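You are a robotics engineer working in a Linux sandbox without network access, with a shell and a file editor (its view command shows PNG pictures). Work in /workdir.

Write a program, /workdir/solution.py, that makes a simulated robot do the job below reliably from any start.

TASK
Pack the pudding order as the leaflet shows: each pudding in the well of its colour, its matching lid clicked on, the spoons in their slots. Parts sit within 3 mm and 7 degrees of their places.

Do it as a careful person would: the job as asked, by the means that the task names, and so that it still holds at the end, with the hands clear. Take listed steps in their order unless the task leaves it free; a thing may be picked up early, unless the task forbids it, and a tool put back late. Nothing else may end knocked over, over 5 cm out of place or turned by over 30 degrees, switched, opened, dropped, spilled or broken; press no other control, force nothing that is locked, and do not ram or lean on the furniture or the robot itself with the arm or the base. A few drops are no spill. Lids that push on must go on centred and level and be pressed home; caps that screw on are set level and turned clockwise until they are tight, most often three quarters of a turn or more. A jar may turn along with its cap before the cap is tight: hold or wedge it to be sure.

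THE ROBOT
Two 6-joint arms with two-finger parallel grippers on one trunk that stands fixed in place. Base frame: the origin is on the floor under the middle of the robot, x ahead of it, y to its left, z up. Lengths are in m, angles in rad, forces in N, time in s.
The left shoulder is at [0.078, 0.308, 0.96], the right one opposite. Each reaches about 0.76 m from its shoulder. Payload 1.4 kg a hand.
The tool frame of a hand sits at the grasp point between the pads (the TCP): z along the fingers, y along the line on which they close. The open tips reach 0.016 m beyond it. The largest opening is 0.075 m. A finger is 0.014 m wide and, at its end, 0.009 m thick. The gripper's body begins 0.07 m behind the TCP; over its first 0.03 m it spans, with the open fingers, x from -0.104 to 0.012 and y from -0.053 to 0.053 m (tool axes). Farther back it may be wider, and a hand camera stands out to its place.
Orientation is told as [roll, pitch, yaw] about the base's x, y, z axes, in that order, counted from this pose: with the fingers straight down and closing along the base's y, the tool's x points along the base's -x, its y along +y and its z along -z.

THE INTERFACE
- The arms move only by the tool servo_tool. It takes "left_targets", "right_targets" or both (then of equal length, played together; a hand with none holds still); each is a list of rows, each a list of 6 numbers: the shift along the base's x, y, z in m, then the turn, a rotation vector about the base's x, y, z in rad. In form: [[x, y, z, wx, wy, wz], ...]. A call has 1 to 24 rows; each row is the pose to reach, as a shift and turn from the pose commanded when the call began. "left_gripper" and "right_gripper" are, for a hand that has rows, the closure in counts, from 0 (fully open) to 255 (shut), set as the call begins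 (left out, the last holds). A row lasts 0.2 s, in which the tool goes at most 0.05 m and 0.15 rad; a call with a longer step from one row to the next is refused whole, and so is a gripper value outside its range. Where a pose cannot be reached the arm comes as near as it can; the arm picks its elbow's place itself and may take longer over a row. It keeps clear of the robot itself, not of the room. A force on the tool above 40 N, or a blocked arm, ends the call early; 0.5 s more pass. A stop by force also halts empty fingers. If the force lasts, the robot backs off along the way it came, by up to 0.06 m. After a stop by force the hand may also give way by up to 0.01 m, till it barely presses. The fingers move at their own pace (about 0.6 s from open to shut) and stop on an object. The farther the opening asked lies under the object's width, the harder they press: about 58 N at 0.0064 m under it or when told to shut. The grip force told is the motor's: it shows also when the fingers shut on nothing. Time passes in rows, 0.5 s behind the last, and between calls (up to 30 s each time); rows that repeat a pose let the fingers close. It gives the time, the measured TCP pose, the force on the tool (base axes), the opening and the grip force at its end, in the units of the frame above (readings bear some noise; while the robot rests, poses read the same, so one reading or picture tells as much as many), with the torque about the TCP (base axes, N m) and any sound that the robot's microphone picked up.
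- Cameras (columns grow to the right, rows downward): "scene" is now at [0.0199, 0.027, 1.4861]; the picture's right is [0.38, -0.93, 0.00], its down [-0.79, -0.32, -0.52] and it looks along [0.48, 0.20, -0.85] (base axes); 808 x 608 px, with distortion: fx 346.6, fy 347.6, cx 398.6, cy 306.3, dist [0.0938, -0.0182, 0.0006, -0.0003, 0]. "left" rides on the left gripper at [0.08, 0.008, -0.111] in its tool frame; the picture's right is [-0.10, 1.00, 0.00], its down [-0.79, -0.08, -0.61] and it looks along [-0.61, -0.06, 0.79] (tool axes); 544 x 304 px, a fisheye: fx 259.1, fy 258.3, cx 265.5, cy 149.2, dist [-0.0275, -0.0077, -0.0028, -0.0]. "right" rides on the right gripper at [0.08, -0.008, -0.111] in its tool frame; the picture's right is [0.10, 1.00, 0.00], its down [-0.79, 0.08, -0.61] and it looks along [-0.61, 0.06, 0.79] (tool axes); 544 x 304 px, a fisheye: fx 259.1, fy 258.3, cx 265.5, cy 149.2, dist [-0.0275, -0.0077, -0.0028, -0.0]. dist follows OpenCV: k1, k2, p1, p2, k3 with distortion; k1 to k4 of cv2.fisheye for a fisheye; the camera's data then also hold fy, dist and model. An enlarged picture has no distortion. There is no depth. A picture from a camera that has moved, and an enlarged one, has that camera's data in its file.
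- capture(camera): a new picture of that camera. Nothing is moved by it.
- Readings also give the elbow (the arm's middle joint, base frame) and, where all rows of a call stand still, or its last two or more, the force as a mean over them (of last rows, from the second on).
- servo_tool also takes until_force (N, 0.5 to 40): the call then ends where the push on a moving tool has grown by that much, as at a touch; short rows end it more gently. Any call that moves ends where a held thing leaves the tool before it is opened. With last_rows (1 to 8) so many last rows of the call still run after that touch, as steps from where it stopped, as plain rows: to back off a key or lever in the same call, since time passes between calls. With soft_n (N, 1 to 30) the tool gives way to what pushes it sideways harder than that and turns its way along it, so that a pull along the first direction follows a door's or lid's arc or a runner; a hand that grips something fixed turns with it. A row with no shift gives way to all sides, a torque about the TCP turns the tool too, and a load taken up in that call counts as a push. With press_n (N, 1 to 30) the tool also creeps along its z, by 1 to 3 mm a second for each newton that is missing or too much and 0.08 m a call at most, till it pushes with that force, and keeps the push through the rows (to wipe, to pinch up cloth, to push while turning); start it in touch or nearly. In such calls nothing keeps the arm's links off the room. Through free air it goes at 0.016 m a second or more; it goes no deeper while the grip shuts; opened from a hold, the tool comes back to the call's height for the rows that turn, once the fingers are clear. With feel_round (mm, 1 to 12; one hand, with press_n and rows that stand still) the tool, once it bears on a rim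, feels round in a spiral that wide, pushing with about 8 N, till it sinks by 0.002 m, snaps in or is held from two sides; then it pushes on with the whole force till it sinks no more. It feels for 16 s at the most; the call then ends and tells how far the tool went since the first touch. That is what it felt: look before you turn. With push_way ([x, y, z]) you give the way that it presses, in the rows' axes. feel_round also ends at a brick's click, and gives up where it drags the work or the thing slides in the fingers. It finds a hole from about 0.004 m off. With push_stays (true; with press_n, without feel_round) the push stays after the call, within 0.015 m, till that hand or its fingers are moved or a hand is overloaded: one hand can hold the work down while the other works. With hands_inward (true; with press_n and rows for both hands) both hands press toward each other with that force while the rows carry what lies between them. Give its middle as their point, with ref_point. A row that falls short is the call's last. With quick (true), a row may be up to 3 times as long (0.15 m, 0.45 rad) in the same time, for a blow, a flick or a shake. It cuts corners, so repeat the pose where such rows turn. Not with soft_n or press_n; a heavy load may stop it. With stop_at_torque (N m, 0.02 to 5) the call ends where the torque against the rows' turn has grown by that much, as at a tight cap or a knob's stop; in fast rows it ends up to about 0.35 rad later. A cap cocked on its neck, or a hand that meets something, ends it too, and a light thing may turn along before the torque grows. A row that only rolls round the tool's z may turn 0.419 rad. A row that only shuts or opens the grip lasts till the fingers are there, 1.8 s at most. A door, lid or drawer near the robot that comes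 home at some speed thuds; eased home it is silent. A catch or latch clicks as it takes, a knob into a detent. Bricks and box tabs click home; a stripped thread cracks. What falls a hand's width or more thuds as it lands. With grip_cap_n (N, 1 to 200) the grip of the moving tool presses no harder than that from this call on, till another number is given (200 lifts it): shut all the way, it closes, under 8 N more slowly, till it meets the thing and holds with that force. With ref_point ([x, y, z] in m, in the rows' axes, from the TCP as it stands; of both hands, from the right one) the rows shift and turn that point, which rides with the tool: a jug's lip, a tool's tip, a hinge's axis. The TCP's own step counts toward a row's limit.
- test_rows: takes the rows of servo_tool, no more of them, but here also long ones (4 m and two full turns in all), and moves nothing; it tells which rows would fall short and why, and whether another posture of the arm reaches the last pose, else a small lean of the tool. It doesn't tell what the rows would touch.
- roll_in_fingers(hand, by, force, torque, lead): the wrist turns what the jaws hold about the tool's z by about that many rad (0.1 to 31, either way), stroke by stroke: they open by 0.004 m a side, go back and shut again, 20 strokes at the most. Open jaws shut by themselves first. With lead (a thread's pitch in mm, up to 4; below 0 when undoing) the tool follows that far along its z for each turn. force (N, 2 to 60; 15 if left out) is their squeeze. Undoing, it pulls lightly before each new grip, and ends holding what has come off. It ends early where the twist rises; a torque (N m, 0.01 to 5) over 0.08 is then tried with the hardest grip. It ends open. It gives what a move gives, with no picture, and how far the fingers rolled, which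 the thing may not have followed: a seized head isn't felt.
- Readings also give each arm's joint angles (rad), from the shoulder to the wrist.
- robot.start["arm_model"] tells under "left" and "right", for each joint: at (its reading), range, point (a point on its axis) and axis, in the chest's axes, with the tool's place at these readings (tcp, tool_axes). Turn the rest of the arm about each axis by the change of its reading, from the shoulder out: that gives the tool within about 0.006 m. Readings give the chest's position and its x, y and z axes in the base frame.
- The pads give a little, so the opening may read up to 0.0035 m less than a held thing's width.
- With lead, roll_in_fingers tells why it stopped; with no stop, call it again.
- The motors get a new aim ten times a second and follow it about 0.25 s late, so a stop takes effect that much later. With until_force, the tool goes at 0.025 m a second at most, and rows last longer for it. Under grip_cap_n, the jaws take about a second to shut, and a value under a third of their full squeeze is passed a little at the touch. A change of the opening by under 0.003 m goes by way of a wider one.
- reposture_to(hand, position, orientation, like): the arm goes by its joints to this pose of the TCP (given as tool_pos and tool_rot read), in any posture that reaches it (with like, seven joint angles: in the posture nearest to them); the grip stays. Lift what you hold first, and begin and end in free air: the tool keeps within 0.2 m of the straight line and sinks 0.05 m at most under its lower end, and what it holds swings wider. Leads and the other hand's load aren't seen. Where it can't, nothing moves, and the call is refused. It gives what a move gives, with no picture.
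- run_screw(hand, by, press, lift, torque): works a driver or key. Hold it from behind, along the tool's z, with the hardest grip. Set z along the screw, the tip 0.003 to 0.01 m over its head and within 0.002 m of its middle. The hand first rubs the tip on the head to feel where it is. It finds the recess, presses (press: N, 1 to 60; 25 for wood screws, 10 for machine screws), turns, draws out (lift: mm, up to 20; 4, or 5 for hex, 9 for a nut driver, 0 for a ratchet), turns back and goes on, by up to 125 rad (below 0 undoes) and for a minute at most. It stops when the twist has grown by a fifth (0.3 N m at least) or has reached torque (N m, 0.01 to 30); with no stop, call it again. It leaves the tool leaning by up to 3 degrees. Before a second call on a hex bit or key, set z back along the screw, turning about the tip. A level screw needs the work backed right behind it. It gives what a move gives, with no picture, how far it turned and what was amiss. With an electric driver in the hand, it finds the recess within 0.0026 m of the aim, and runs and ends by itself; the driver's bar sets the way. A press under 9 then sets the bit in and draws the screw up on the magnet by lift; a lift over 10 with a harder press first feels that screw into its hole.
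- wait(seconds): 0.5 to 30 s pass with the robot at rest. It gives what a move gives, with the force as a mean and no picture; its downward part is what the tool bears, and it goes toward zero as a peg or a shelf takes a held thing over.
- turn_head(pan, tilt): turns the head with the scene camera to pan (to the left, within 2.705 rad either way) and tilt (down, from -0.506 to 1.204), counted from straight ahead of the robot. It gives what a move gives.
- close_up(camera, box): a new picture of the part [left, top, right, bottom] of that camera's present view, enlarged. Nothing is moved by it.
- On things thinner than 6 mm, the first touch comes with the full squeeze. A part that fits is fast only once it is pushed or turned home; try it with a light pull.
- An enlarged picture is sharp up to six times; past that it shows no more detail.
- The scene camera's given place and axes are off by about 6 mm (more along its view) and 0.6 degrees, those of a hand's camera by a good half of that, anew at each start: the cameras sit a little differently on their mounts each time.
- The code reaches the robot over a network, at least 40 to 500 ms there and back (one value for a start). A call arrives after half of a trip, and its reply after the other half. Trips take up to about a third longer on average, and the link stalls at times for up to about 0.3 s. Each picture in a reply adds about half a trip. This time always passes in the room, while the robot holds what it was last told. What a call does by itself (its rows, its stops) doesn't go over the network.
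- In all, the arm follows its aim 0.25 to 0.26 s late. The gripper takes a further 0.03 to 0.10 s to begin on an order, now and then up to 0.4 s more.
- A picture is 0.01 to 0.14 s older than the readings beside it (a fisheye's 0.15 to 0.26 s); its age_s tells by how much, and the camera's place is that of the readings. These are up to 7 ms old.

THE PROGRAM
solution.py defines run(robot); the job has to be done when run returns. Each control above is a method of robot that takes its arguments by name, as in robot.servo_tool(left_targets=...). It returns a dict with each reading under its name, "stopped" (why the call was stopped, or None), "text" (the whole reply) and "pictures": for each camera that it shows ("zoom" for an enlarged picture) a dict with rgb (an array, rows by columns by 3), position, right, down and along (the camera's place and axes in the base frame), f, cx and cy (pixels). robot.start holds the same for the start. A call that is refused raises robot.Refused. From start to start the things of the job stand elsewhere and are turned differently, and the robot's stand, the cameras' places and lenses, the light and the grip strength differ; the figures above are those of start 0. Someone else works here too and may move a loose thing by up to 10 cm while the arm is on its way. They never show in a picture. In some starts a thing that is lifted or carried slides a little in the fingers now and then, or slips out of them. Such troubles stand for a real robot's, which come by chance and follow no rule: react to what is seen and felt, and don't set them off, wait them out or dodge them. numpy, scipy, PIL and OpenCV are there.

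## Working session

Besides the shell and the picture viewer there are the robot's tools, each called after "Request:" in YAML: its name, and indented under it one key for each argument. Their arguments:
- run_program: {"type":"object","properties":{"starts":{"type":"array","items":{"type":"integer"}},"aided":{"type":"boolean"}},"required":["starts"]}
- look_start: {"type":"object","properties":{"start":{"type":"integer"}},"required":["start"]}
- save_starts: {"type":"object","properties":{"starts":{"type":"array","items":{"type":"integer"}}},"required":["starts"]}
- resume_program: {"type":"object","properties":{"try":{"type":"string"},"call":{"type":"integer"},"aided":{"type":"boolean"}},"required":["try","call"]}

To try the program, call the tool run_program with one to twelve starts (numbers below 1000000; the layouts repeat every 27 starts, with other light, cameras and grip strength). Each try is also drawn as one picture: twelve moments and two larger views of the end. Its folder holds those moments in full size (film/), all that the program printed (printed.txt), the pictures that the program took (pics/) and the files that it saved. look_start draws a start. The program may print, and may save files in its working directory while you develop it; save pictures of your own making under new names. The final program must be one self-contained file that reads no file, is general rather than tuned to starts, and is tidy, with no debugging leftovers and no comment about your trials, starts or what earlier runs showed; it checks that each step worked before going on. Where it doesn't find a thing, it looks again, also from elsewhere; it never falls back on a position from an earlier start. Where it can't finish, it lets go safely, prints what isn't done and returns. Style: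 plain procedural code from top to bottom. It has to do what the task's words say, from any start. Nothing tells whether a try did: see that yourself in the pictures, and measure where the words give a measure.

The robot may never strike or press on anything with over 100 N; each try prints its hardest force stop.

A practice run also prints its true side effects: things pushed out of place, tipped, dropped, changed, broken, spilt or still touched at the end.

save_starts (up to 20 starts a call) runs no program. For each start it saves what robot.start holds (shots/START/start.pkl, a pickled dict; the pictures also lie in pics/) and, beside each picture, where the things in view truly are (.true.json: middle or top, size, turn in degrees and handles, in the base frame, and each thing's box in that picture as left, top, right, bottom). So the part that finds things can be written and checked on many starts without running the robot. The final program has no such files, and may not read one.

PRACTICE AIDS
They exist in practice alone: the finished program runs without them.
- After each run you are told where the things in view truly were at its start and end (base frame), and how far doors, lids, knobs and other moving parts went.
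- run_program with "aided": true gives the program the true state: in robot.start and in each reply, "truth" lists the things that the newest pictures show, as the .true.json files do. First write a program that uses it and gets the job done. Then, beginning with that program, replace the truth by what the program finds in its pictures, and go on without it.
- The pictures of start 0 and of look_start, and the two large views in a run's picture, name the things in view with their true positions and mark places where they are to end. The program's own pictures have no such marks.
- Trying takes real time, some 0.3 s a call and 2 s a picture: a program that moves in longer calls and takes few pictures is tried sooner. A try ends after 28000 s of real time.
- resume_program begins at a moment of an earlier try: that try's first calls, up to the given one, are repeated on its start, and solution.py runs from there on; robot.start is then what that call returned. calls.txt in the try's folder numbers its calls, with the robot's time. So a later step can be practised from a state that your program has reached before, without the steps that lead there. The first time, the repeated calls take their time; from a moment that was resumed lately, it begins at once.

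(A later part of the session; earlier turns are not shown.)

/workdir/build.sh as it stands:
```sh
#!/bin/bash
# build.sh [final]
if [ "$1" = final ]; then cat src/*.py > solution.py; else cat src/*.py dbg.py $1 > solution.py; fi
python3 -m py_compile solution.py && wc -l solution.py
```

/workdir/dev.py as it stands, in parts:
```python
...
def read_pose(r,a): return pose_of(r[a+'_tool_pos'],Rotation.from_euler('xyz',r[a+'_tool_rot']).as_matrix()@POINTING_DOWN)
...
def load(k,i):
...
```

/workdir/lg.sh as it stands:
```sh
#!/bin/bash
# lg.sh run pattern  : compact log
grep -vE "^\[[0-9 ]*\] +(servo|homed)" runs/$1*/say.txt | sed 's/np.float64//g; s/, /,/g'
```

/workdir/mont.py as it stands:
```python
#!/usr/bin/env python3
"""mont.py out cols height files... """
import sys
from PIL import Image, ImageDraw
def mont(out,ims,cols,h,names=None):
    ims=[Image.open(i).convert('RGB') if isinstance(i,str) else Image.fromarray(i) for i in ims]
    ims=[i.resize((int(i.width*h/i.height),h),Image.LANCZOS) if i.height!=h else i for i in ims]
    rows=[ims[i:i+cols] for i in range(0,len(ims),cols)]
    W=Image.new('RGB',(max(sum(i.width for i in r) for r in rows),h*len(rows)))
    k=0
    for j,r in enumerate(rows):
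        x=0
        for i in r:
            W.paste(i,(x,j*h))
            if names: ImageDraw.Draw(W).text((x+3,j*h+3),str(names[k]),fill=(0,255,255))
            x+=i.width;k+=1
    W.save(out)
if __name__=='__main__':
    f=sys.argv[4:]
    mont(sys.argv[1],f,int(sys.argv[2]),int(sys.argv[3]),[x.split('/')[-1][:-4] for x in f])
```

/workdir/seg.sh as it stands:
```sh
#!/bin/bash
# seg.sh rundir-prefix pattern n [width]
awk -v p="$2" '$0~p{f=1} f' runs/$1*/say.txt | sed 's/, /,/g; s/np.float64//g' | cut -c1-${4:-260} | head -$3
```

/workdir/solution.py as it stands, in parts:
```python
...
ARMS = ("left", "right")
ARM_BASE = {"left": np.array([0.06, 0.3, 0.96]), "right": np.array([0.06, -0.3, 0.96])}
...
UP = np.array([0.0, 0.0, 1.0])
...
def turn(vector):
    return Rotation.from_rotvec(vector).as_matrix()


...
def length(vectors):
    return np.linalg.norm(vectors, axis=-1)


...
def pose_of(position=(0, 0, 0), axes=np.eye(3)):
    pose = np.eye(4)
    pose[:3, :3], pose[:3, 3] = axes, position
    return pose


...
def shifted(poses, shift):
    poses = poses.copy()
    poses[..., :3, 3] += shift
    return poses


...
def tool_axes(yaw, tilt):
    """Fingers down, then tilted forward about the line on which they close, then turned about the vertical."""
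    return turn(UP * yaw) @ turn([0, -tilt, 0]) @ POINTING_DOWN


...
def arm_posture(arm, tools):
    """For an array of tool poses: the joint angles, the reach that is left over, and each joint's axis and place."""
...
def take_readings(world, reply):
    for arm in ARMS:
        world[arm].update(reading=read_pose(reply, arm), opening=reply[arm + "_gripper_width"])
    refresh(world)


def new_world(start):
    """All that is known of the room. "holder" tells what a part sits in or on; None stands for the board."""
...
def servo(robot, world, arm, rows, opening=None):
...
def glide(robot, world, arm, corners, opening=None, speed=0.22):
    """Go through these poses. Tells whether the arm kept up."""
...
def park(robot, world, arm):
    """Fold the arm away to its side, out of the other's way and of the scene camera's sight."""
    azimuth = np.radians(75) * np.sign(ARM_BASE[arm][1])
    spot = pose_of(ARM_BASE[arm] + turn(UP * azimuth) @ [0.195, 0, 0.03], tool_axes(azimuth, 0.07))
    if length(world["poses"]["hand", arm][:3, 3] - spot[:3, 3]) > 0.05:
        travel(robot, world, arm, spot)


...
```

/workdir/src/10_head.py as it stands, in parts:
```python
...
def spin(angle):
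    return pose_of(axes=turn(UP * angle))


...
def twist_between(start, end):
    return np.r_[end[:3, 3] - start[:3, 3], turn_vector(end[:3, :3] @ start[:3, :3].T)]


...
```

```bash
cd /workdir; ./seg.sh 013_start41 "PICK" 60 220
```

```text
[6 7] PICK spoon:1 r 50 0.003 spin 44.5 cost 0.4 stand:1 [671.3,-57.7,748.0] real 45
[7 40]   servo r 21 cmd [543.2,410.2,-78.2] [-13.9,-53.4,111.6] miss [0.9,-4.1,3.7] [-0.3,-0.3,-0.8] F [0.7,0.1,0.7] w 75.0 0.0 {'right_gripper': 0}  
[8 40] MOUNT fit40 right True [0.8,3.1,-2.4] r/fi('r=1.00 r/fi('r=0.79
[10 40] LOOK fit41 r spoon:1 ok hand [-1.2,-16.0,-10.0] [-2.2,1.3,0.3] bias [-1.2,-16.0,-10.0] [-2.2,1.3,0.3]  target [0.4,-0.2,0.8] [-0.2,-0.5,-0.3] fix [1.0,0.9] r/sp0=0.92 r/sp1=0.93 r/cuber=0.88 r/cuman=0.88 r/liman=
[11 46]   servo r 3 cmd [-0.1,19.3,-34.2] [1.6,-1.6,0.2] miss [-0.5,-2.4,-1.9] [-0.3,0.0,0.5] F [-3.2,-1.3,0.8] w 24.8 0.0 {'right_gripper': 170}  
[13 46] LOOK fit42 r spoon:1 ok hand [2.7,0.7,-1.3] [0.0,0.3,0.3] bias [1.3,-15.4,-11.4] [-2.3,1.6,0.5]  target [-0.2,0.0,-0.4] [0.2,0.3,-0.4] fix [0.98,0.92] r/sp0=1.00 r/sp1=0.88 r/cuber=0.90 r/cuman=0.96 s/sp0=0.97 s/
[14 50]   servo r 7 cmd [11.3,12.6,-36.9] [0.3,0.0,-1.1] miss [-2.1,-0.8,-1.7] [0.1,-0.2,0.4] F [-6.3,-1.2,0.1] w 24.8 0.1   
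[15 51]   servo r 2 cmd [2.2,1.1,-0.1] [-0.0,0.1,-0.2] miss [2.2,0.9,2.3] [0.2,-0.7,0.1] F [4.3,1.1,-0.3] w 24.8 0.0   
[16 52]   servo r 2 cmd [-1.4,-0.5,-1.8] [-0.1,0.4,-0.2] miss [0.5,0.2,0.5] [0.0,0.2,-0.1] F [3.3,2.1,0.3] w 24.8 0.1   
[16 52]  homed [-0.8,-0.3,-1.0] in 2
[17 54]   servo r 1 cmd [0.0,0.0,0.0] [0.0,0.0,0.0] miss [-0.1,0.6,-1.3] [-0.2,0.2,-0.3] F [-0.2,0.4,-0.2] w 1.1 51.4 {'right_gripper': 255}  
[18 55]   servo r 5 cmd [-0.4,-0.1,48.1] [0.0,-0.0,-0.0] miss [-2.1,-0.9,-10.5] [-0.4,0.9,0.0] F [-1.6,-0.1,-0.5] w 1.1 51.0   
[18 55] PUT spoon:1 r 50 0.003 spin 44.8 cost 0.1 slot:0
[19 58]   servo r 11 cmd [-112.7,-54.1,16.5] [0.4,-1.2,1.2] miss [1.0,1.9,8.0] [0.3,-0.3,-0.2] F [-1.3,0.0,0.5] w 1.1 51.0   
[21 58] LOOK fit43 r slot:0 ok hand [0.4,2.5,0.5] [0.2,-0.1,0.4] bias [1.1,-12.3,-10.3] [-2.0,1.5,0.9]  target [0.0,0.0,0.0] [0.0,0.0,0.0] inhand [-1.6,-0.8,-0.0] [0.3,-0.9,-0.8] fix [0.96,0.9] r/sp0=0.96 r/cuman=0.85 r/
[22 62]   servo r 4 cmd [-0.9,-5.6,-25.2] [-0.7,1.5,-0.5] miss [-0.3,-0.9,0.9] [0.1,-0.6,0.3] F [0.6,0.5,0.3] w 1.1 50.7   
[23 64]   servo r 2 cmd [0.0,0.7,-3.1] [-0.1,0.4,-0.2] miss [-0.5,-0.5,-1.0] [-0.2,0.1,-0.1] F [0.0,-0.5,-0.1] w 1.1 51.0   
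[23 64]  homed [0.6,0.9,0.2] in 1
[24 65]   servo r 5 cmd [0.4,0.7,-25.0] [0.0,0.0,0.0] miss [0.9,-0.4,1.2] [0.0,0.0,-0.1] F [-1.4,0.5,0.9] w 1.1 51.0   
[25 67]   servo r 4 cmd [-0.4,0.5,-19.0] [0.0,0.0,0.0] miss [1.9,0.2,8.4] [0.3,-0.4,0.1] F [-4.7,-1.5,5.2] w 1.1 50.8   
[26 68]   servo r 2 cmd [0.0,0.0,9.6] [0.0,0.0,0.0] miss [-0.1,0.2,-8.5] [0.0,-0.1,-0.0] F [-1.4,0.0,0.5] w 1.1 51.2   
[27 69]   servo r 1 cmd [0.0,0.0,0.0] [0.0,0.0,0.0] miss [0.0,-0.2,-0.2] [-0.1,-0.0,0.0] F [0.0,0.9,0.5] w 15.2 0.1 {'right_gripper': 204}  
[28 71]   servo r 5 cmd [-0.4,-0.2,50.1] [-0.0,-0.0,-0.0] miss [-3.4,-0.8,-9.0] [-0.3,1.2,0.1] F [-0.2,-0.1,-0.8] w 15.2 0.0   
[30 71] LOOK fit44 r spoon:1 ok hand [-1.9,-0.5,-2.0] [-0.0,0.0,-0.2] bias [-1.0,-12.8,-12.1] [-2.0,1.5,0.7]  target [0.6,-0.2,0.9] [-1.6,1.7,0.7] fix [0.94,0.91] r/sp0=1.00 r/sp1=1.00 r/cuman=0.86 r/liman=0.94 s/sp1=0.7
[30 71]  SEAT spoon:1 [2.0,1.2,0.9] 2.4 True
[31 78]   servo r 21 cmd [-400.5,-346.3,102.3] [7.9,46.9,-103.9] miss [1.3,-0.2,2.5] [-0.6,-0.5,-0.0] F [0.1,1.3,-0.8] w 15.2 0.0   
[32 79]   servo r 3 cmd [-36.9,-31.7,7.4] [3.4,1.4,-9.9] miss [-0.2,0.5,-0.6] [0.0,0.2,-0.3] F [0.1,0.6,-1.2] w 15.2 0.1   
[34 79] SURVEY fit45 fits 1 carrier 0.92 s/sp0=1.00 s/sp1=1.00 s/sp2=0.97 s/sp3=0.96 s/cuber=0.97 s/limat=0.96 s/liber=0.93 s/cuman=0.88 s/liman=0.85 s/cumat=0.96 s/cucoc=0.92 s/licoc=0.74 unconfirmed [] new {}
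[34 79] PICK spoon:0 r 65 0.003 spin 44.6 cost 0.3 stand:0 [713.3,-15.8,748.3] real 144
[35 96]   servo r 21 cmd [568.5,451.7,-82.1] [-19.5,-68.7,105.9] miss [-2.3,2.2,4.5] [-0.1,-0.0,0.3] F [-8.5,-3.0,0.2] w 25.4 0.1 {'right_gripper': 170}  
[36 98]   servo r 5 cmd [7.4,5.8,-37.2] [0.5,-0.6,1.5] miss [1.8,-1.4,1.0] [0.2,0.1,0.1] F [0.7,0.3,0.0] w 25.4 0.0   
[38 98] LOOK fit46 r spoon:0 ok hand [1.3,1.0,-2.6] [0.1,0.4,0.2] bias [2.0,-12.7,-15.3] [-2.2,1.7,0.6]  target [-0.5,0.1,0.1] [-0.0,0.7,-0.1] fix [1.0,0.89] r/sp0=0.94 r/cuber=0.91 r/cuman=0.96 r/licoc=0.40 s/sp0=0.95 s
[39 102]   servo r 8 cmd [16.4,13.4,-40.6] [-0.1,0.2,-0.6] miss [1.5,-3.6,-2.1] [-0.2,-0.5,0.0] F [-7.4,-3.2,0.9] w 25.4 0.1   
[40 103]   servo r 2 cmd [-0.5,3.4,0.3] [0.1,0.3,-0.0] miss [0.3,-0.7,-0.3] [0.2,0.2,-0.0] F [-2.1,-0.9,-0.2] w 25.4 0.0   
[40 103]  homed [-0.5,1.6,0.4] in 1
[41 104]   servo r 1 cmd [0.0,0.0,0.0] [0.0,0.0,0.0] miss [-1.3,2.1,-0.1] [-0.1,0.5,0.2] F [-2.6,-1.2,-0.8] w 1.5 51.0 {'right_gripper': 255}  
[42 106]   servo r 5 cmd [-0.4,-0.2,48.2] [-0.0,-0.0,-0.0] miss [-1.0,-0.2,-11.3] [-0.3,0.7,0.1] F [4.4,1.5,-0.8] w 1.5 51.5   
[42 106] PUT spoon:0 r 65 0.003 spin 44.8 cost 0.3 slot:3
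[43 111]   servo r 19 cmd [-238.6,-182.4,13.0] [-0.1,-1.2,0.2] miss [1.9,-0.5,9.9] [0.0,-0.9,-0.2] F [0.5,0.7,1.5] w 1.5 51.9   
[45 111] LOOK fit47 r slot:3 ok hand [1.5,0.4,2.6] [0.5,-0.3,-0.2] bias [1.5,-11.3,-9.0] [-1.4,1.2,0.2]  target [0.0,0.0,0.0] [0.0,0.0,0.0] inhand [-0.5,-0.8,2.7] [0.4,-0.8,-0.7] fix [0.95,0.89] r/sp1=1.00 r/liman=0.80 r
[46 115]   servo r 4 cmd [-3.6,-4.0,-26.0] [-0.7,2.2,0.4] miss [0.1,-0.8,-0.2] [0.2,-0.3,-0.1] F [-0.5,0.1,-0.4] w 1.5 50.4   
[46 115]  homed [-0.5,0.5,-2.9] in 0
[47 117]   servo r 5 cmd [-0.3,0.4,-25.0] [0.0,0.0,0.0] miss [-0.3,-0.7,0.4] [0.0,0.2,-0.0] F [0.5,0.1,1.1] w 1.5 51.9   
[48 118]   servo r 4 cmd [0.5,0.6,-21.4] [0.0,0.0,0.0] miss [0.4,-0.5,9.3] [0.9,-1.0,0.2] F [-8.5,-3.6,9.9] w 1.5 51.1   
[49 119]   servo r 2 cmd [0.0,0.0,9.7] [0.0,0.0,0.0] miss [0.0,0.4,-8.5] [-0.1,0.2,0.1] F [-0.8,0.3,-1.1] w 1.5 50.8   
[50 120]   servo r 1 cmd [0.0,0.0,0.0] [0.0,0.0,0.0] miss [-2.0,-1.6,-3.4] [-0.5,0.8,-0.2] F [1.0,-1.3,-0.7] w 15.1 0.1 {'right_gripper': 204}  
[51 122]   servo r 5 cmd [-0.6,-0.0,50.1] [-0.0,0.0,0.0] miss [-0.3,0.5,-2.5] [-0.2,0.3,-0.2] F [3.4,0.3,-1.3] w 15.1 0.1   
[53 122] LOOK fit48 r spoon:0 ok hand [0.1,-0.4,-1.2] [0.0,0.0,-0.3] bias [1.2,-11.6,-10.0] [-1.4,1.3,-0.0]  target [0.5,0.1,0.7] [0.8,1.0,-0.7] fix [0.95,0.9] r/sp0=0.96 r/liber=0.96 r/liman=0.82 s/sp0=0.90 s/sp1=0.83
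[53 122]  SEAT spoon:0 [1.4,-0.6,0.7] 1.2 True
[54 130]   servo r 21 cmd [-305.3,-254.1,95.3] [7.6,58.7,-96.5] miss [1.5,-0.6,1.2] [-1.1,-0.0,0.0] F [1.2,1.6,-1.8] w 15.1 0.2   
[55 131]   servo r 4 cmd [-45.7,-37.0,12.1] [7.0,3.2,-15.1] miss [0.1,-0.4,-0.7] [0.3,-0.2,0.0] F [1.0,1.2,-1.6] w 15.1 0.1   
[57 131] SURVEY fit49 fits 1 carrier 0.92 s/sp0=1.00 s/sp1=1.00 s/sp2=0.99 s/sp3=0.99 s/cuber=0.97 s/limat=0.91 s/liber=0.93 s/cuman=0.87 s/liman=0.86 s/cumat=0.94 s/cucoc=0.90 s/licoc=0.80 unconfirmed [] new {}
[57 131] PICK spoon:3 r 10 0.003 spin 44.6 cost 0.1 stand:3 [371.9,-354.6,748.1] real 227
[58 148]   servo r 21 cmd [259.6,138.5,-98.3] [-3.8,-6.6,119.2] miss [-1.3,-1.0,1.4] [-0.0,-0.0,-0.6] F [-0.5,-0.8,-0.3] w 25.5 0.0 {'right_gripper': 170}  
[59 149]   servo r 2 cmd [0.1,-0.0,-12.0] [0.0,-0.0,-0.0] miss [2.1,0.5,2.9] [-0.0,-0.3,0.2] F [0.3,-0.2,0.8] w 25.5 0.0   
[61 149] LOOK fit50 r spoon:3 ok hand [-1.4,1.7,3.9] [0.9,-0.4,0.0] bias [-3.3,-8.8,-2.5] [0.1,1.7,1.0]  target [-0.8,0.1,0.8] [-0.0,0.8,-0.4] fix [0.9,0.85] r/sp2=0.97 r/sp3=0.94 s/sp2=0.85 s/sp3=0.94 s/limat=0.82
[62 153]   servo r 8 cmd [1.8,-2.2,-50.6] [-0.9,1.4,0.0] miss [0.8,-0.4,-1.4] [0.3,-0.1,0.3] F [0.4,-0.8,1.3] w 25.5 0.1   
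[62 153]  homed [-0.8,0.4,-0.5] in 0
[63 154]   servo r 1 cmd [0.0,0.0,0.0] [0.0,0.0,0.0] miss [-1.0,0.7,-0.9] [-0.2,0.2,0.1] F [-1.3,-0.1,0.7] w 1.0 51.3 {'right_gripper': 255}  
[64 156]   servo r 5 cmd [-0.6,0.1,48.0] [-0.0,0.0,0.0] miss [-1.2,-0.5,-3.7] [0.1,0.6,-0.1] F [-0.4,0.7,-1.0] w 1.0 51.1   
```

```bash
cd /workdir; ./seg.sh 013_start41 "PICK cup:berry" 40 230; echo; ./lg.sh 013_start41 | grep -E "PICK|PUT|RAISE|SEAT|END" | cut -c1-150
```

```text
[167 361] PICK cup:berry l 72 0.053 spin -19.0 cost 9.3 None [781.9,52.2,748.1] real 614
[168 376]   servo l 21 cmd [601.9,-393.6,-151.4] [35.8,-62.4,-79.7] miss [-2.8,0.9,2.1] [-0.5,0.4,0.3] F [-7.1,2.6,1.1] w 74.7 0.1 {'left_gripper': 0}  
[169 377]   servo l 2 cmd [22.1,-14.6,-5.5] [-0.8,-2.2,-3.3] miss [1.9,0.1,1.2] [-0.2,-0.3,-0.0] F [-4.4,1.9,0.7] w 74.7 0.1   
[171 377] LOOK fit82 l cup:berry ok hand [-8.4,3.7,3.5] [-0.8,-1.1,0.0] bias [-13.8,-7.9,12.4] [0.1,-4.6,-0.1]  target [-0.0,-0.2,0.0] [0.0,0.0,0.0] fix [0.59,0.95] l/cuber=0.90 s/cuber=0.54
[172 381]   servo l 8 cmd [23.9,-10.1,-41.3] [1.2,1.0,-0.5] miss [-6.9,4.4,-26.5] [1.2,2.8,-0.1] F [-0.2,-0.9,-0.1] w 74.7 0.0   
[173 382]   servo l 2 cmd [5.2,-2.5,8.2] [-0.3,-0.7,0.0] miss [5.9,-2.6,27.7] [-1.1,-3.8,-0.2] F [1.0,-1.0,-2.3] w 74.7 0.0   {'left hand out of reach,approached as far as the arm can': 'row 1 (row 1: the arm is stretched; short b
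[174 383]   servo l 2 cmd [4.7,-2.2,-8.6] [0.1,1.0,0.1] miss [-8.8,4.1,-4.9] [0.4,0.6,-0.1] F [-2.8,1.1,0.7] w 74.7 0.1   {'left hand out of reach,approached as far as the arm can': 'row 1 (row 1: the arm is stretched; short by 0.
[175 384]   servo l 2 cmd [7.8,-3.7,2.0] [-0.2,0.0,0.1] miss [-7.6,3.6,-1.6] [0.2,-0.0,-0.1] F [-2.0,1.2,0.3] w 74.7 0.0   {'left hand out of reach,approached as far as the arm can': 'row 1 (row 1: the arm is stretched; short by 0
[175 384]  homed [9.6,-4.5,2.1] in 3
[176 385]   servo l 1 cmd [0.0,0.0,0.0] [0.0,0.0,0.0] miss [-0.1,-0.2,-0.7] [-0.1,0.1,-0.2] F [1.1,0.5,1.1] w 64.4 0.1 {'left_gripper': 34}  
[177 387]   servo l 5 cmd [-27.9,9.4,40.5] [0.0,0.0,-0.0] miss [0.7,-0.4,8.6] [-0.4,-1.4,-0.0] F [-0.8,0.8,1.1] w 64.4 0.0   
[177 387] RAISE the fingers do not get to it
[177 387] SETBACK {'cup:berry': 1}
[178 392]   servo l 21 cmd [-597.2,391.1,142.2] [-32.9,64.9,80.5] miss [-1.4,-2.4,-7.1] [-0.6,1.2,-0.4] F [1.4,1.2,0.3] w 64.4 0.0   
[179 393]   servo l 2 cmd [-20.4,14.2,5.1] [-2.4,0.5,3.3] miss [0.8,0.1,0.5] [-0.0,-0.2,0.1] F [0.1,-1.4,-1.5] w 64.4 0.0   
[181 393] SURVEY fit83 fits 11 carrier 0.92 s/sp0=0.95 s/sp1=1.00 s/sp2=0.96 s/sp3=0.96 s/cuber=0.96 s/limat=0.93 s/liber=0.93 s/cuman=0.97 s/liman=0.87 s/cumat=0.95 s/cucoc=0.94 s/licoc=0.21 unconfirmed ['lid:cocoa'] new {}
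[181 393] RAISE it is out of reach
[181 393] SETBACK {'cup:berry': 2}
[183 393] SURVEY fit94 fits 11 carrier 0.92 s/sp0=0.95 s/sp1=0.99 s/sp2=0.96 s/sp3=0.96 s/cuber=0.96 s/limat=0.94 s/liber=0.93 s/cuman=0.97 s/liman=0.86 s/cumat=0.95 s/cucoc=0.93 s/licoc=0.23 unconfirmed ['lid:cocoa'] new {}
[183 393] RAISE it is out of reach
[183 393] SETBACK {'cup:berry': 3}
[185 393] SURVEY fit105 fits 11 carrier 0.92 s/sp0=0.95 s/sp1=1.00 s/sp2=0.97 s/sp3=0.96 s/cuber=0.96 s/limat=0.94 s/liber=0.93 s/cuman=0.97 s/liman=0.87 s/cumat=0.95 s/cucoc=0.94 s/licoc=0.23 unconfirmed ['lid:cocoa'] new {}
[185 393] PICK lid:matcha r 10 0.06 spin -30.8 cost 0.0 None [281.5,-362.6,747.9] real 726
[186 435]   servo r 12 cmd [176.1,132.1,-163.6] [-3.7,-3.8,44.4] miss [1.5,-0.4,2.0] [0.2,-0.4,-0.0] F [-1.3,-0.4,0.8] w 74.5 0.2 {'right_gripper': 0}  
[187 435] LOOK fit116 r lid:matcha ok hand [0.7,1.0,3.3] [0.1,-0.4,-0.0] bias [-4.8,-5.7,0.9] [0.3,2.4,1.4]  target [0.1,-0.5,-0.0] [-0.0,0.0,-0.0] fix [0.59] r/limat=0.93
[188 438]   servo r 9 cmd [-1.3,-0.9,-63.3] [-0.3,0.7,0.1] miss [-0.4,0.0,-0.7] [0.2,0.2,-0.2] F [-0.7,-0.3,1.1] w 74.5 0.1   
[188 438]  homed [0.4,-0.0,-1.3] in 0
[189 440]   servo r 1 cmd [0.0,0.0,0.0] [0.0,0.0,0.0] miss [-0.7,0.8,-0.8] [-0.2,0.2,0.2] F [-0.6,0.9,1.0] w 58.0 50.5 {'right_gripper': 255}  
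[190 442]   servo r 3 cmd [-0.3,0.0,20.0] [-0.0,0.0,-0.0] miss [-2.5,0.1,-2.8] [0.1,0.4,-0.0] F [0.4,-0.3,-1.8] w 58.0 51.0   
[190 442] PUT lid:matcha r 10 0.06 spin -33.1 cost 0.2 cup:matcha
[191 446]   servo r 20 cmd [220.8,295.1,75.2] [1.5,-1.3,-2.4] miss [2.1,-0.9,1.9] [-0.1,0.0,0.5] F [2.1,1.3,1.1] w 58.0 50.8   
[192 446] LOOK fit117 r cup:matcha ok hand [-1.4,0.5,0.6] [-0.2,-0.4,-0.1] bias [-3.5,-14.7,-3.9] [-1.8,2.1,1.2]  target [-0.6,0.3,0.0] [0.3,0.4,0.1] inhand [0.1,0.3,-1.6] [0.1,0.5,-0.0] fix [0.96] r/sp1=1.00 r/liman=0.93 r/cumat=
[193 450]   servo r 3 cmd [-0.7,0.1,-18.2] [0.3,0.4,-0.3] miss [1.2,1.7,2.9] [-0.2,-0.5,-0.1] F [-0.8,-1.0,-0.5] w 58.0 51.4   
[194 451]   servo r 2 cmd [-1.0,-1.3,-4.6] [0.1,0.3,0.0] miss [-0.3,-0.8,-1.2] [-0.1,0.2,-0.1] F [0.7,0.8,-0.5] w 58.0 51.0   
[194 451]  homed [0.2,0.5,-0.1] in 1
[195 452]   servo r 4 cmd [0.1,0.4,-22.1] [0.0,0.0,0.0] miss [0.3,-0.6,8.1] [-0.0,-0.2,-0.0] F [0.7,-0.1,4.1] w 58.0 51.3   {'heard': 'snap'}
[196 453]   servo r 2 cmd [0.0,0.0,8.1] [0.0,0.0,0.0] miss [-0.1,-0.3,-7.4] [0.0,0.0,0.0] F [-2.6,-0.9,0.0] w 58.0 50.6   
[197 455]   servo r 1 cmd [0.0,0.0,0.0] [0.0,0.0,0.0] miss [0.9,0.8,0.1] [0.1,0.1,0.0] F [-0.4,-0.5,0.8] w 72.0 0.0 {'right_gripper': 10}  
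[198 456]   servo r 5 cmd [-0.5,-0.3,50.0] [0.0,0.0,0.0] miss [-1.1,-0.3,-4.1] [-0.2,0.2,0.1] F [-2.6,-0.5,-0.6] w 72.0 0.0   
[199 456] LOOK fit118 r lid:matcha ok hand [-0.5,0.6,0.2] [-0.0,-0.0,0.1] bias [-3.8,-14.0,-3.6] [-1.8,2.1,1.3]  target [0.9,-0.4,-0.8] [0.3,0.3,-0.0] fix [0.96] r/sp1=0.92 r/sp2=0.80 r/limat=0.95

[6 7] PICK spoon:1 r 50 0.003 spin 44.5 cost 0.4 stand:1 [671.3,-57.7,748.0] real 45
[18 55] PUT spoon:1 r 50 0.003 spin 44.8 cost 0.1 slot:0
[30 71]  SEAT spoon:1 [2.0,1.2,0.9] 2.4 True
[34 79] PICK spoon:0 r 65 0.003 spin 44.6 cost 0.3 stand:0 [713.3,-15.8,748.3] real 144
[42 106] PUT spoon:0 r 65 0.003 spin 44.8 cost 0.3 slot:3
[53 122]  SEAT spoon:0 [1.4,-0.6,0.7] 1.2 True
[57 131] PICK spoon:3 r 10 0.003 spin 44.6 cost 0.1 stand:3 [371.9,-354.6,748.1] real 227
[64 156] PUT spoon:3 r 10 0.003 spin 44.8 cost 0.0 slot:2
[77 174]  SEAT spoon:3 [0.1,0.6,0.4] 0.1 True
[81 183] PICK spoon:2 r 20 0.003 spin 44.5 cost 0.1 stand:2 [414.2,-312.5,748.3] real 308
[88 203] PUT spoon:2 r 20 0.003 spin 44.8 cost 0.6 slot:1
[100 221]  SEAT spoon:2 [0.2,0.6,0.3] 0.2 True
[104 229] PICK cup:matcha l 32 0.053 spin -23.8 cost 0.0 None [478.6,115.2,748.0] real 396
[113 254] PUT cup:matcha l 32 0.053 spin -40.5 cost 0.0 well:matcha
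[122 268]  SEAT cup:matcha [-0.3,0.6,0.0] 0.2 True
[126 275] PICK cup:mango r 50 0.053 spin 16.1 cost 0.4 None [708.6,-113.0,748.0] real 472
[134 296] PUT cup:mango r 50 0.053 spin 7.6 cost 0.0 well:mango
[145 314]  SEAT cup:mango [0.4,0.7,0.2] 0.1 True
[148 321] PICK cup:cocoa l 32 0.053 spin -10.5 cost 0.0 None [617.4,196.3,748.0] real 549
[154 339] PUT cup:cocoa l 32 0.053 spin -50.4 cost 0.0 well:cocoa
[163 353]  SEAT cup:cocoa [0.4,-0.3,0.5] 0.2 True
[167 361] PICK cup:berry l 72 0.053 spin -19.0 cost 9.3 None [781.9,52.2,748.1] real 614
[177 387] RAISE the fingers do not get to it
[181 393] RAISE it is out of reach
[183 393] RAISE it is out of reach
[185 393] PICK lid:matcha r 10 0.06 spin -30.8 cost 0.0 None [281.5,-362.6,747.9] real 726
[190 442] PUT lid:matcha r 10 0.06 spin -33.1 cost 0.2 cup:matcha
[199 456]  SEAT lid:matcha [0.9,-0.4,-0.8] 0.2 True
[202 462] PICK lid:mango r 25 0.06 spin 34.5 cost 0.1 None [528.7,22.3,747.2] real 789
[209 485] PUT lid:mango r 25 0.06 spin -7.3 cost 0.1 cup:mango
[220 501]  SEAT lid:mango [0.6,-0.1,-0.6] 0.3 True
[223 507] PICK lid:cocoa l 40 0.06 spin -8.4 cost 0.0 None [659.1,211.1,748.0] real 851
[226 517] RAISE it is not where it was seen
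[229 525] PICK lid:cocoa l 40 0.06 spin -8.4 cost 0.0 None [659.1,211.1,748.0] real 877
[232 536] RAISE it is not where it was seen
[235 542] PICK lid:cocoa l 40 0.06 spin -8.4 cost 0.0 None [659.1,211.1,748.0] real 902
[238 553] RAISE it is not where it was seen
[241 560] END real 927 cpu 199
```

```bash
cd /workdir; ./seg.sh 013_start39 "PICK spoon:0" 26 230; echo; ./lg.sh 013_start39 | grep -E "PICK|PUT|RAISE|SEAT|END" | cut -c1-150
```

```text
[36 82] PICK spoon:0 l 78 0.022 spin -23.1 cost 0.4 stand:0 [792.2,131.2,748.2] real 143
[37 100]   servo l 21 cmd [628.3,-330.9,-124.3] [36.4,-69.3,-81.2] miss [-0.3,0.5,2.0] [0.0,0.4,0.3] F [-5.0,0.8,1.1] w 43.7 0.1 {'left_gripper': 105}  
[38 101]   servo l 2 cmd [22.6,-11.9,-4.5] [-0.9,-2.4,-3.4] miss [2.5,-1.0,2.0] [0.1,-0.2,-0.0] F [1.6,0.2,-0.7] w 43.7 0.1   
[40 101] LOOK fit52 l spoon:0 ok hand [0.9,-1.1,0.3] [-0.4,0.1,0.2] bias [4.4,-2.9,-3.1] [-1.8,1.3,0.9]  target [0.1,0.2,0.4] [0.2,-0.0,-0.2] fix [0.78,0.98] l/sp0=0.94 s/sp0=1.00 s/sp1=1.00 s/cuber=0.27
[41 105]   servo l 7 cmd [21.7,-9.0,-36.8] [0.5,-0.2,-0.8] miss [-1.1,0.9,1.4] [-0.2,-0.1,-0.3] F [-8.9,1.3,1.0] w 43.7 0.0   
[42 107]   servo l 2 cmd [1.8,-1.1,-2.4] [0.1,0.0,0.2] miss [0.1,-0.1,-0.2] [-0.1,-0.0,-0.2] F [-9.5,2.1,3.4] w 43.7 0.1   
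[42 107]  homed [0.3,-0.2,-0.3] in 1
[43 108]   servo l 1 cmd [0.0,0.0,0.0] [0.0,0.0,0.0] miss [0.1,-0.2,1.5] [0.2,-0.3,-0.2] F [-1.2,0.7,0.4] w 18.5 56.0 {'left_gripper': 255}  
[44 110]   servo l 5 cmd [-0.1,0.0,48.0] [0.0,-0.0,-0.0] miss [-5.0,1.8,-43.6] [0.5,4.1,2.5] F [-9.6,2.6,0.9] w 15.6 55.2   
[44 110] PUT spoon:0 l 78 0.022 spin -22.1 cost 2.2 slot:3
[45 111]   servo l 21 cmd [-237.6,-185.9,47.1] [-1.1,-4.0,-1.1] miss [232.9,183.7,-41.2] [0.6,5.9,-0.6] F [-3.8,0.8,1.1] w 0.0 43.3  stopped in row 1 (left hand): the held thing left the tool; the commanded pose is now the measure
[45 111] RAISE the left arm was stopped: stopped in row 1 (left hand): the held thing left the tool; the commanded pose is now the measured one
[46 113]   wait 0.0 74.9 None
[46 113] SETBACK {'spoon:0': 1}
[47 118]   servo l 21 cmd [-519.1,275.9,120.8] [-14.3,55.5,69.7] miss [-3.9,2.0,-6.2] [0.4,0.1,0.0] F [-0.7,-0.5,-1.7] w 0.0 43.7   
[48 121]   servo l 6 cmd [-146.6,77.8,23.8] [-13.2,7.0,21.0] miss [3.5,-3.4,1.1] [0.1,-0.2,-0.1] F [-0.5,-2.4,-2.7] w 0.0 43.3   
[50 121] SURVEY fit53 fits 10 carrier 0.96 s/sp0=0.35 s/sp1=0.99 s/sp2=0.99 s/sp3=0.99 s/licoc=0.96 s/cumat=0.95 s/liman=0.94 s/limat=0.95 s/liber=0.95 s/cucoc=0.91 s/cuber=0.99 unconfirmed ['spoon:0'] new {}
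[50 121] PICK spoon:0 l 70 0.022 spin -0.0 cost 0.3 None [779.3,131.3,748.0] real 202
[51 139]   servo l 21 cmd [628.3,-351.3,-113.0] [42.5,-54.9,-65.3] miss [-0.9,4.6,0.0] [-0.3,0.1,0.4] F [-2.1,-0.2,1.2] w 44.3 0.0 {'left_gripper': 105}  
[52 140]   servo l 1 cmd [8.0,-4.5,-1.4] [0.0,-0.8,-0.9] miss [0.1,-2.8,1.0] [-0.2,-0.1,-0.1] F [-6.9,2.2,1.1] w 44.3 0.0   
[54 140] LOOK fit65 l spoon:0 ok hand [0.2,-0.0,0.1] [-0.2,-0.0,-0.2] bias [4.7,-2.6,-2.9] [-1.8,0.6,0.9]  target [4.5,4.4,0.1] [-0.0,-0.0,-0.0] fix [0.93,0.99] l/sp0=0.21 s/sp0=0.26 s/sp1=0.96 s/cuber=0.03
[54 140] RAISE it is not where it was seen
[54 140] SETBACK {'spoon:0': 2}
[55 149]   servo l 21 cmd [-627.8,348.9,117.3] [-41.8,55.5,65.1] miss [1.4,-0.3,-3.2] [0.2,-0.0,-0.1] F [0.1,-2.1,-1.3] w 44.3 0.1   
[56 150]   servo l 1 cmd [-8.1,4.5,1.5] [-0.8,0.2,0.9] miss [-0.3,-0.5,-0.8] [0.0,-0.1,-0.3] F [-0.3,-3.5,-1.8] w 44.3 0.0   
[58 150] SURVEY fit66 fits 5 carrier 0.96 s/sp0=0.35 s/sp1=0.99 s/sp2=0.99 s/sp3=0.99 s/licoc=0.95 s/cumat=0.95 s/liman=0.95 s/limat=0.93 s/liber=0.95 s/cucoc=0.91 s/cuber=0.98 unconfirmed ['spoon:0'] new {'cup:mango': [668.9,-44.

[6 7] PICK spoon:1 l 70 0.022 spin -33.8 cost 0.1 stand:1 [749.8,88.4,748.2] real 40
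[17 52] PUT spoon:1 l 70 0.022 spin -33.5 cost 2.1 slot:0
[32 73]  SEAT spoon:1 [1.3,-1.0,0.3] 1.8 True
[36 82] PICK spoon:0 l 78 0.022 spin -23.1 cost 0.4 stand:0 [792.2,131.2,748.2] real 143
[44 110] PUT spoon:0 l 78 0.022 spin -22.1 cost 2.2 slot:3
[45 111] RAISE the left arm was stopped: stopped in row 1 (left hand): the held thing left the tool; the commanded pose is now the measured one
[50 121] PICK spoon:0 l 70 0.022 spin -0.0 cost 0.3 None [779.3,131.3,748.0] real 202
[54 140] RAISE it is not where it was seen
[58 150] PICK spoon:0 l 70 0.022 spin -0.0 cost 0.3 None [779.3,131.3,748.0] real 247
[62 171] RAISE it is not where it was seen
[66 180] PICK spoon:2 r 40 0.003 spin 44.3 cost 0.1 stand:2 [496.0,-166.3,747.9] real 291
[76 215] PUT spoon:2 r 40 0.003 spin 45.0 cost 0.0 slot:2
[89 234]  SEAT spoon:2 [0.3,0.2,0.3] 0.0 True
[93 244] PICK spoon:3 r 30 0.003 spin 45.1 cost 0.1 stand:3 [452.8,-209.7,748.3] real 409
[100 267] RAISE it has slipped out of the fingers
[102 270] RAISE the right arm was stopped: stopped in row 1 (right hand): the held thing left the tool; the commanded pose is now the measured one
[102 270] END real 439 cpu 102
```

```bash
cd /workdir; cp solution.py old/solution_013.py; cat > exp.py <<'EOF'

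def run(robot):
    import pickle
    world=new_world(robot.start); DATA=[]
    class R:
        start=robot.start; Refused=robot.Refused
        def __getattr__(s,k):
            def call(**kw):
                rep=getattr(robot,k)(**kw); DATA.append((k,kw,{x:y for x,y in rep.items() if x!='pictures'})); return rep
            return call
    r=R(); DATA.append(('start',{}, {x:y for x,y in robot.start.items() if x!='pictures'}))
    rng=np.random.default_rng(1)
    try:
      for arm in ARMS: park(r,world,arm)
      for arm in ARMS:
        az=np.radians(-19 if arm=='left' else 19); out=turn(UP*az)@[1,0,0]; side=np.cross(UP,out)
        for tilt,spare,z in ((10,0.2,0.89),(30,0.1,0.89),(50,0.04,0.89),(70,0.015,0.915),(70,0.006,0.915),(70,0.001,0.915)):
            d=np.arange(0.1,0.9,0.0005); tools=np.array([pose_of(ARM_BASE[arm]*(1,1,0)+out*x+UP*z,tool_axes(az,np.radians(tilt))) for x in d])
            goal=tools[np.argmin(np.abs(arm_posture(arm,tools)['spare']-spare)+(d<0.25))]
            try:
                glide(r,world,arm,[shifted(goal,UP*0.04-out*0.02)])
                for step in (-UP*0.04+out*0.02,None,UP*0.048,None,-UP*0.024,-UP*0.024,-out*0.02,out*0.01,out*0.01,side*0.01,-side*0.01,UP*0.006,UP*0.006,UP*0.006,UP*0.012,UP*0.012,-UP*0.042-out*0.003,out*0.003,UP*0.048-out*0.02):
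                    if step is None: take_readings(world,r.wait(seconds=2)); continue
                    n=int(np.ceil(length(step)/0.01))
                    servo(r,world,arm,np.outer(np.arange(1,n+1)/n,[*step,0,0,0]))
            except Setback as e: print(e)
        park(r,world,arm)
    finally:
        pickle.dump(DATA,open('lag.pkl','wb'))
EOF
cat src/*.py exp.py > solution.py; python3 -m py_compile solution.py
```

```text
(no output)
```

Request:
run_program:
  starts: [41,39]

```text
start 41: the program ran to its end; ended at 365 s after 246 calls; force stops 0; side effects: none; picture: runs/014_start41/film.png
truly, at the start (base frame, m): matcha pudding middle [0.478, 0.123, 0.778], turned -78.0 degrees; mango pudding middle [0.71, -0.103, 0.778], turned -108.0 degrees; berry pudding middle [0.783, 0.062, 0.778], turned -107.0 degrees; cocoa pudding middle [0.617, 0.204, 0.778], turned 133.0 degrees; birch spoon middle [0.714, -0.007, 0.795], turned -135.0 degrees; birch spoon middle [0.672, -0.049, 0.795], turned -135.0 degrees; birch spoon middle [0.417, -0.304, 0.795], turned -135.0 degrees; birch spoon middle [0.375, -0.346, 0.795], turned -135.0 degrees; green pudding lid middle [0.286, -0.355, 0.755], turned 176.0 degrees; yellow pudding lid middle [0.53, 0.03, 0.755], turned -127.0 degrees; pink pudding lid middle [0.543, -0.279, 0.755], turned -39.0 degrees; brown pudding lid middle [0.202, -0.23, 0.755], turned -135.0 degrees; pulp carrier middle [0.453, -0.085, 0.764], turned -135.0 degrees; pudding board middle [0.491, -0.124, 0.758], turned -135.0 degrees
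truly, at the end (base frame, m): matcha pudding middle [0.478, 0.123, 0.778], turned -78.0 degrees; mango pudding middle [0.71, -0.103, 0.778], turned -108.0 degrees; berry pudding middle [0.783, 0.062, 0.778], turned -107.0 degrees; cocoa pudding middle [0.617, 0.204, 0.778], turned 133.0 degrees; birch spoon middle [0.714, -0.007, 0.795], turned -135.0 degrees; birch spoon middle [0.672, -0.049, 0.795], turned -135.0 degrees; birch spoon middle [0.417, -0.304, 0.795], turned -135.0 degrees; birch spoon middle [0.375, -0.346, 0.795], turned -135.0 degrees; green pudding lid middle [0.286, -0.355, 0.755], turned 176.0 degrees; yellow pudding lid middle [0.53, 0.03, 0.755], turned -127.0 degrees; pink pudding lid middle [0.543, -0.279, 0.755], turned -39.0 degrees; brown pudding lid middle [0.202, -0.23, 0.755], turned -135.0 degrees

start 39: the program ran to its end; ended at 406 s after 246 calls; force stops 0; side effects: none; picture: runs/014_start39/film.png
truly, at the start (base frame, m): matcha pudding middle [0.553, 0.28, 0.778], turned 136.0 degrees; mango pudding middle [0.658, -0.041, 0.778], turned 36.0 degrees; berry pudding middle [0.764, 0.29, 0.778], turned -155.0 degrees; cocoa pudding middle [0.581, -0.107, 0.778], turned -2.0 degrees; birch spoon middle [0.785, 0.135, 0.795], turned -135.0 degrees; birch spoon middle [0.742, 0.092, 0.795], turned -135.0 degrees; birch spoon middle [0.488, -0.162, 0.795], turned -135.0 degrees; birch spoon middle [0.446, -0.205, 0.795], turned -135.0 degrees; green pudding lid middle [0.504, -0.215, 0.755], turned -44.0 degrees; yellow pudding lid middle [0.357, -0.163, 0.755], turned -40.0 degrees; pink pudding lid middle [0.424, -0.05, 0.755], turned -31.0 degrees; brown pudding lid middle [0.272, -0.088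, 0.755], turned -135.0 degrees; pulp carrier middle [0.523, 0.057, 0.764], turned -135.0 degrees; pudding board middle [0.562, 0.018, 0.758], turned -135.0 degrees
truly, at the end (base frame, m): matcha pudding middle [0.553, 0.28, 0.778], turned 136.0 degrees; mango pudding middle [0.658, -0.041, 0.778], turned 36.0 degrees; berry pudding middle [0.764, 0.29, 0.778], turned -155.0 degrees; cocoa pudding middle [0.581, -0.107, 0.778], turned -2.0 degrees; birch spoon middle [0.785, 0.135, 0.795], turned -135.0 degrees; birch spoon middle [0.742, 0.092, 0.795], turned -135.0 degrees; birch spoon middle [0.488, -0.162, 0.795], turned -135.0 degrees; birch spoon middle [0.446, -0.205, 0.795], turned -135.0 degrees; green pudding lid middle [0.504, -0.215, 0.755], turned -44.0 degrees; yellow pudding lid middle [0.357, -0.163, 0.755], turned -40.0 degrees; pink pudding lid middle [0.424, -0.05, 0.755], turned -31.0 degrees; brown pudding lid middle [0.272, -0.088, 0.755], turned -135.0 degrees
```

```bash
cd /workdir; ./build.sh; export OMP_NUM_THREADS=1; cat > lag.py <<'EOF'
from dev import *
from scipy.optimize import least_squares
np.set_printoptions(linewidth=220,suppress=True,precision=1)
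D=pickle.load(open(sys.argv[1]+'/lag.pkl','rb'))
print([k for k in D[5][2].keys()])
print(D[0][2]['arm_model']['left'])
for arm in ARMS:
    Q=np.array([d[2][arm+'_joint angles'] for d in D]); P=np.array([read_pose(d[2],arm) for d in D])
    po=arm_posture(arm,P); J=po['joints']
    for i in range(3,len(D),12): print(arm,i,np.degrees(Q[i]),np.degrees(J[i]),round(po['spare'][i]*1000,1))
EOF
python3 lag.py runs/014_start41
```

```text
1474 solution.py
['stopped', 'text', 'time', 'left_tool_pos', 'left_tool_rot', 'left_wrist_force', 'left_mean force', 'left_wrist_torque', 'left_gripper_width', 'left_finger_force', 'left_joint angles', 'left_elbow', 'right_tool_pos', 'right_tool_rot', 'right_wrist_force', 'right_mean force', 'right_wrist_torque', 'right_gripper_width', 'right_finger_force', 'right_joint angles', 'right_elbow', 'chest position', 'chest axes', 'head pan, tilt']
{'at': [0.48276, 0.17593, 0.0, 1.68738, 1.29119, 1.57499, 0.48206], 'range': [[-2.58309, 3.01942], [-1.53589, 2.05949], [0.0, 0.0], [0.03491, 3.05433], [-1.53589, 1.53589], [0.03491, 3.10669], [-2.05949, 2.05949]], 'point': [[0.06, 0.3, -0.0409], [0.0777, 0.2907, 0.0], [0.0777, 0.2907, 0.0], [0.1186, 0.2693, 0.2599], [0.3417, 0.1523, 0.2467], [0.3759, 0.1344, 0.1723], [0.3406, 0.1531, 0.1375]], 'axis': [[0.0, 0.0, -1.0], [0.4642, 0.8857, 0.0], [0.0, 0.0, 0.0], [0.4642, 0.8857, 0.0], [0.4642, 0.8857, 0.0], [0.8856, -0.4642, -0.0128], [0.0094, -0.0097, 0.9999]], 'slides': [False, False, False, False, False, False, False], 'tcp': [0.2953, 0.1544, 0.0069], 'tool_axes': [[-1.0, 0.0007, 0.0094], [0.0008, 1.0, 0.0096], [-0.0094, 0.0097, -0.9999]]}
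left 3 [ 18.6  -1.1   0.  116.3  54.9  89.9   0.4] [-18.6  -1.1 116.4  54.8  -0.1  -0.4] 193.4
left 15 [ 18.6   5.5   0.  118.2  46.4  89.7  -0.2] [-18.6   5.5 118.2  46.3  -0.2   0.2] 199.8
left 27 [19.1 30.5  0.  78.  41.9 89.9  0.4] [-19.1  30.6  78.   41.8  -0.   -0.4] 79.0
left 39 [18.9 30.9  0.  79.2 40.5 89.9  0.1] [-18.9  31.   79.   40.6  -0.   -0.2] 81.3
left 51 [19.1 49.6  0.  64.9 14.4 90.2  0.1] [-19.1  49.7  64.7  14.5   0.2  -0.1] 50.2
left 63 [19.2 56.8  0.  51.4  2.  90.3  0. ] [-19.2  57.   51.    2.2   0.3  -0. ] 27.0
left 75 [18.9 66.8  0.  40.7  2.6 90.1 -0.1] [-18.9  67.   40.2   2.9   0.1   0.1] 13.7
left 87 [19.1 73.6  0.  15.9 18.8 90.1 -0.1] [-19.1  74.7  13.8  19.9   0.1   0.1] -0.2
left 99 [19.  74.9  0.  17.5 18.1 90.2 -0.1] [-19.   76.7  13.8  20.    0.3   0.1] -0.1
left 111 [19.1 68.1  0.  43.8 -3.6 89.9  0.1] [-19.2  68.2  43.6  -3.6  -0.1  -0.1] 17.4
left 123 [-68.2 -15.3   0.  114.3  74.4  90.5   3.7] [ 68.2 -15.3 114.3  74.4   0.5  -3.7] 186.3
left 135 [-75.2 -11.2   0.  110.8  76.4  90.3  -0.2] [ 75.1 -11.1 110.8  76.3   0.4   0.1] 174.2
left 147 [-75.2 -11.2   0.  110.7  76.4  90.3  -0.2] [ 75.2 -11.2 110.8  76.2   0.3   0.2] 174.3
left 159 [-75.2 -11.2   0.  110.7  76.4  90.3  -0.2] [ 75.3 -11.2 110.7  76.3   0.3   0.3] 174.0
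left 171 [-75.2 -11.1   0.  110.7  76.4  90.3  -0.3] [ 75.3 -11.1 110.7  76.3   0.3   0.3] 173.9
left 183 [-75.3 -11.1   0.  110.7  76.4  90.3  -0.3] [ 75.3 -11.2 110.7  76.3   0.3   0.3] 173.9
left 195 [-75.3 -11.1   0.  110.6  76.4  90.3  -0.3] [ 75.3 -11.1 110.7  76.3   0.3   0.3] 173.9
left 207 [-75.3 -11.1   0.  110.6  76.4  90.3  -0.3] [ 75.3 -11.1 110.7  76.3   0.3   0.3] 173.8
left 219 [-75.3 -11.1   0.  110.6  76.4  90.3  -0.3] [ 75.3 -11.  110.6  76.4   0.3   0.3] 173.6
left 231 [-75.3 -11.1   0.  110.6  76.4  90.3  -0.3] [ 75.3 -11.  110.6  76.4   0.3   0.3] 173.6
left 243 [-75.3 -11.1   0.  110.6  76.4  90.3  -0.3] [ 75.3 -11.  110.6  76.4   0.3   0.3] 173.7
right 3 [-74.7 -11.    0.  111.7  75.6  90.2   0.4] [-74.7 -11.  111.8  75.6  -0.2   0.3] 177.5
right 15 [-74.7 -10.9   0.  111.6  75.6  90.2   0.3] [-74.6 -10.9 111.7  75.5  -0.3   0.4] 177.2
right 27 [-74.7 -10.9   0.  111.6  75.6  90.2   0.3] [-74.7 -10.9 111.6  75.5  -0.3   0.3] 176.9
right 39 [-74.7 -10.9   0.  111.5  75.6  90.2   0.3] [-74.7 -10.9 111.6  75.5  -0.2   0.3] 176.8
right 51 [-74.8 -10.9   0.  111.5  75.6  90.2   0.3] [-74.7 -10.9 111.5  75.6  -0.2   0.3] 176.6
right 63 [-74.8 -10.9   0.  111.5  75.6  90.2   0.3] [-74.7 -10.8 111.5  75.6  -0.2   0.3] 176.6
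right 75 [-74.8 -10.8   0.  111.5  75.6  90.2   0.2] [-74.7 -10.8 111.5  75.6  -0.2   0.3] 176.5
right 87 [-74.8 -10.8   0.  111.4  75.6  90.2   0.2] [-74.7 -10.8 111.5  75.5  -0.2   0.3] 176.4
right 99 [-74.8 -10.8   0.  111.4  75.6  90.2   0.2] [-74.7 -10.8 111.5  75.5  -0.2   0.3] 176.4
right 111 [-74.8 -10.8   0.  111.4  75.6  90.2   0.2] [-74.7 -10.8 111.5  75.5  -0.2   0.3] 176.5
right 123 [-74.8 -10.8   0.  111.4  75.6  90.2   0.2] [-74.7 -10.8 111.5  75.5  -0.2   0.3] 176.5
right 135 [ 20.5   5.6   0.  118.9  45.1  89.9   1.4] [ 20.6   5.6 119.   45.    0.    1.4] 202.7
right 147 [19.  31.5  0.  86.3 32.3 89.9 -0.1] [19.  31.5 86.3 32.3  0.1 -0. ] 99.9
right 159 [19.2 31.4  0.  83.4 35.5 90.1  0.1] [19.2 31.5 83.3 35.6 -0.1  0.2] 92.2
right 171 [19.  52.7  0.  58.9 17.5 90.   0.1] [19.  52.7 58.8 17.5  0.   0.1] 39.4
right 183 [19.  52.5  0.  59.8 16.9 90.1  0.2] [19.1 52.7 59.6 17.  -0.1  0.2] 40.7
right 195 [19.7 66.1  0.  42.8  0.8 90.6  0.1] [19.7 66.4 42.4  1.1 -0.7  0.1] 16.0
right 207 [19.  70.7  0.  33.6  5.  90.   0. ] [19.  70.9 33.3  5.1  0.1  0. ] 7.5
right 219 [19.  70.5  0.  31.3  7.7 89.9  0. ] [19.  70.8 30.5  8.   0.  -0. ] 5.5
right 231 [19.  74.4  0.  33.7  1.7 90.   0. ] [19.  74.6 33.3  1.9 -0.   0. ] 7.5
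right 243 [19.1 73.6  0.  34.3  1.1 90.2  0. ] [19.  73.9 33.7  1.4 -0.  -0. ] 7.8
```

```bash
cd /workdir; export OMP_NUM_THREADS=1; cat > lag.py <<'EOF'
from dev import *
from scipy.optimize import least_squares
np.set_printoptions(linewidth=220,suppress=True,precision=1)
def Ry(a): return pose_of(axes=turn([0,a,0]))
def fk(p,arm,q):
    so,ua,fa,wl,off,tx,tz,bx,by,bz,off2=p
    q=[-q[0],q[1],q[3],q[4],q[5]-np.pi/2,q[6]]
    T=pose_of([bx,by*np.sign(ARM_BASE[arm][1]),bz])@spin(q[0])@pose_of([so,0,0])@Ry(q[1])@pose_of([0,0,ua])@Ry(q[2]-off)@pose_of([0,0,fa])@Ry(q[3]+off+off2)@pose_of([0,0,wl])
    return T@pose_of(axes=turn([-q[4],0,0]))@spin(-q[5])@pose_of([tx,0,tz])
def data(r): return pickle.load(open(r+'/lag.pkl','rb'))
p0=np.array([0.02,0.264,0.2522,0.074,0.24,0.044,0.166,0.06,0.3,0.96,0])
if __name__=='__main__':
  for r in sys.argv[1:]:
    D=data(r)
    S=[(a,np.array(d[2][a+'_joint angles']),read_pose(d[2],a)) for d in D[::2] for a in ARMS]
    def res(p): return np.concatenate([twist_between(fk(p,a,q),P)*[1,1,1,.2,.2,.2] for a,q,P in S])
    print(np.abs(res(p0)).reshape(-1,6).max(0)*1000)
    o=least_squares(res,p0); print(np.round(o.x*1000,2).tolist(),np.std(o.fun.reshape(-1,6),0)*1000)
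EOF
python3 lag.py runs/014_start41 runs/014_start39
```

```text
[  0.9 486.6   1.2   1.9   0.6 524.1]
[-242.48, 279.81, 261.76, -21582.5, 125.61, 11.19, 21798.41, 248.52, 292.66, 945.61, 3.84] [ 47.8 207.7   2.6   1.    0.4 252.6]
[  0.7 484.4   1.3   1.4   0.7 523.7]
[-185.88, 291.87, 262.68, 9555.0, 608.85, 23.52, -9309.43, 164.49, 302.65, 840.48, 4.07] [ 56.8 207.4   2.7   0.7   0.4 251.9]
```

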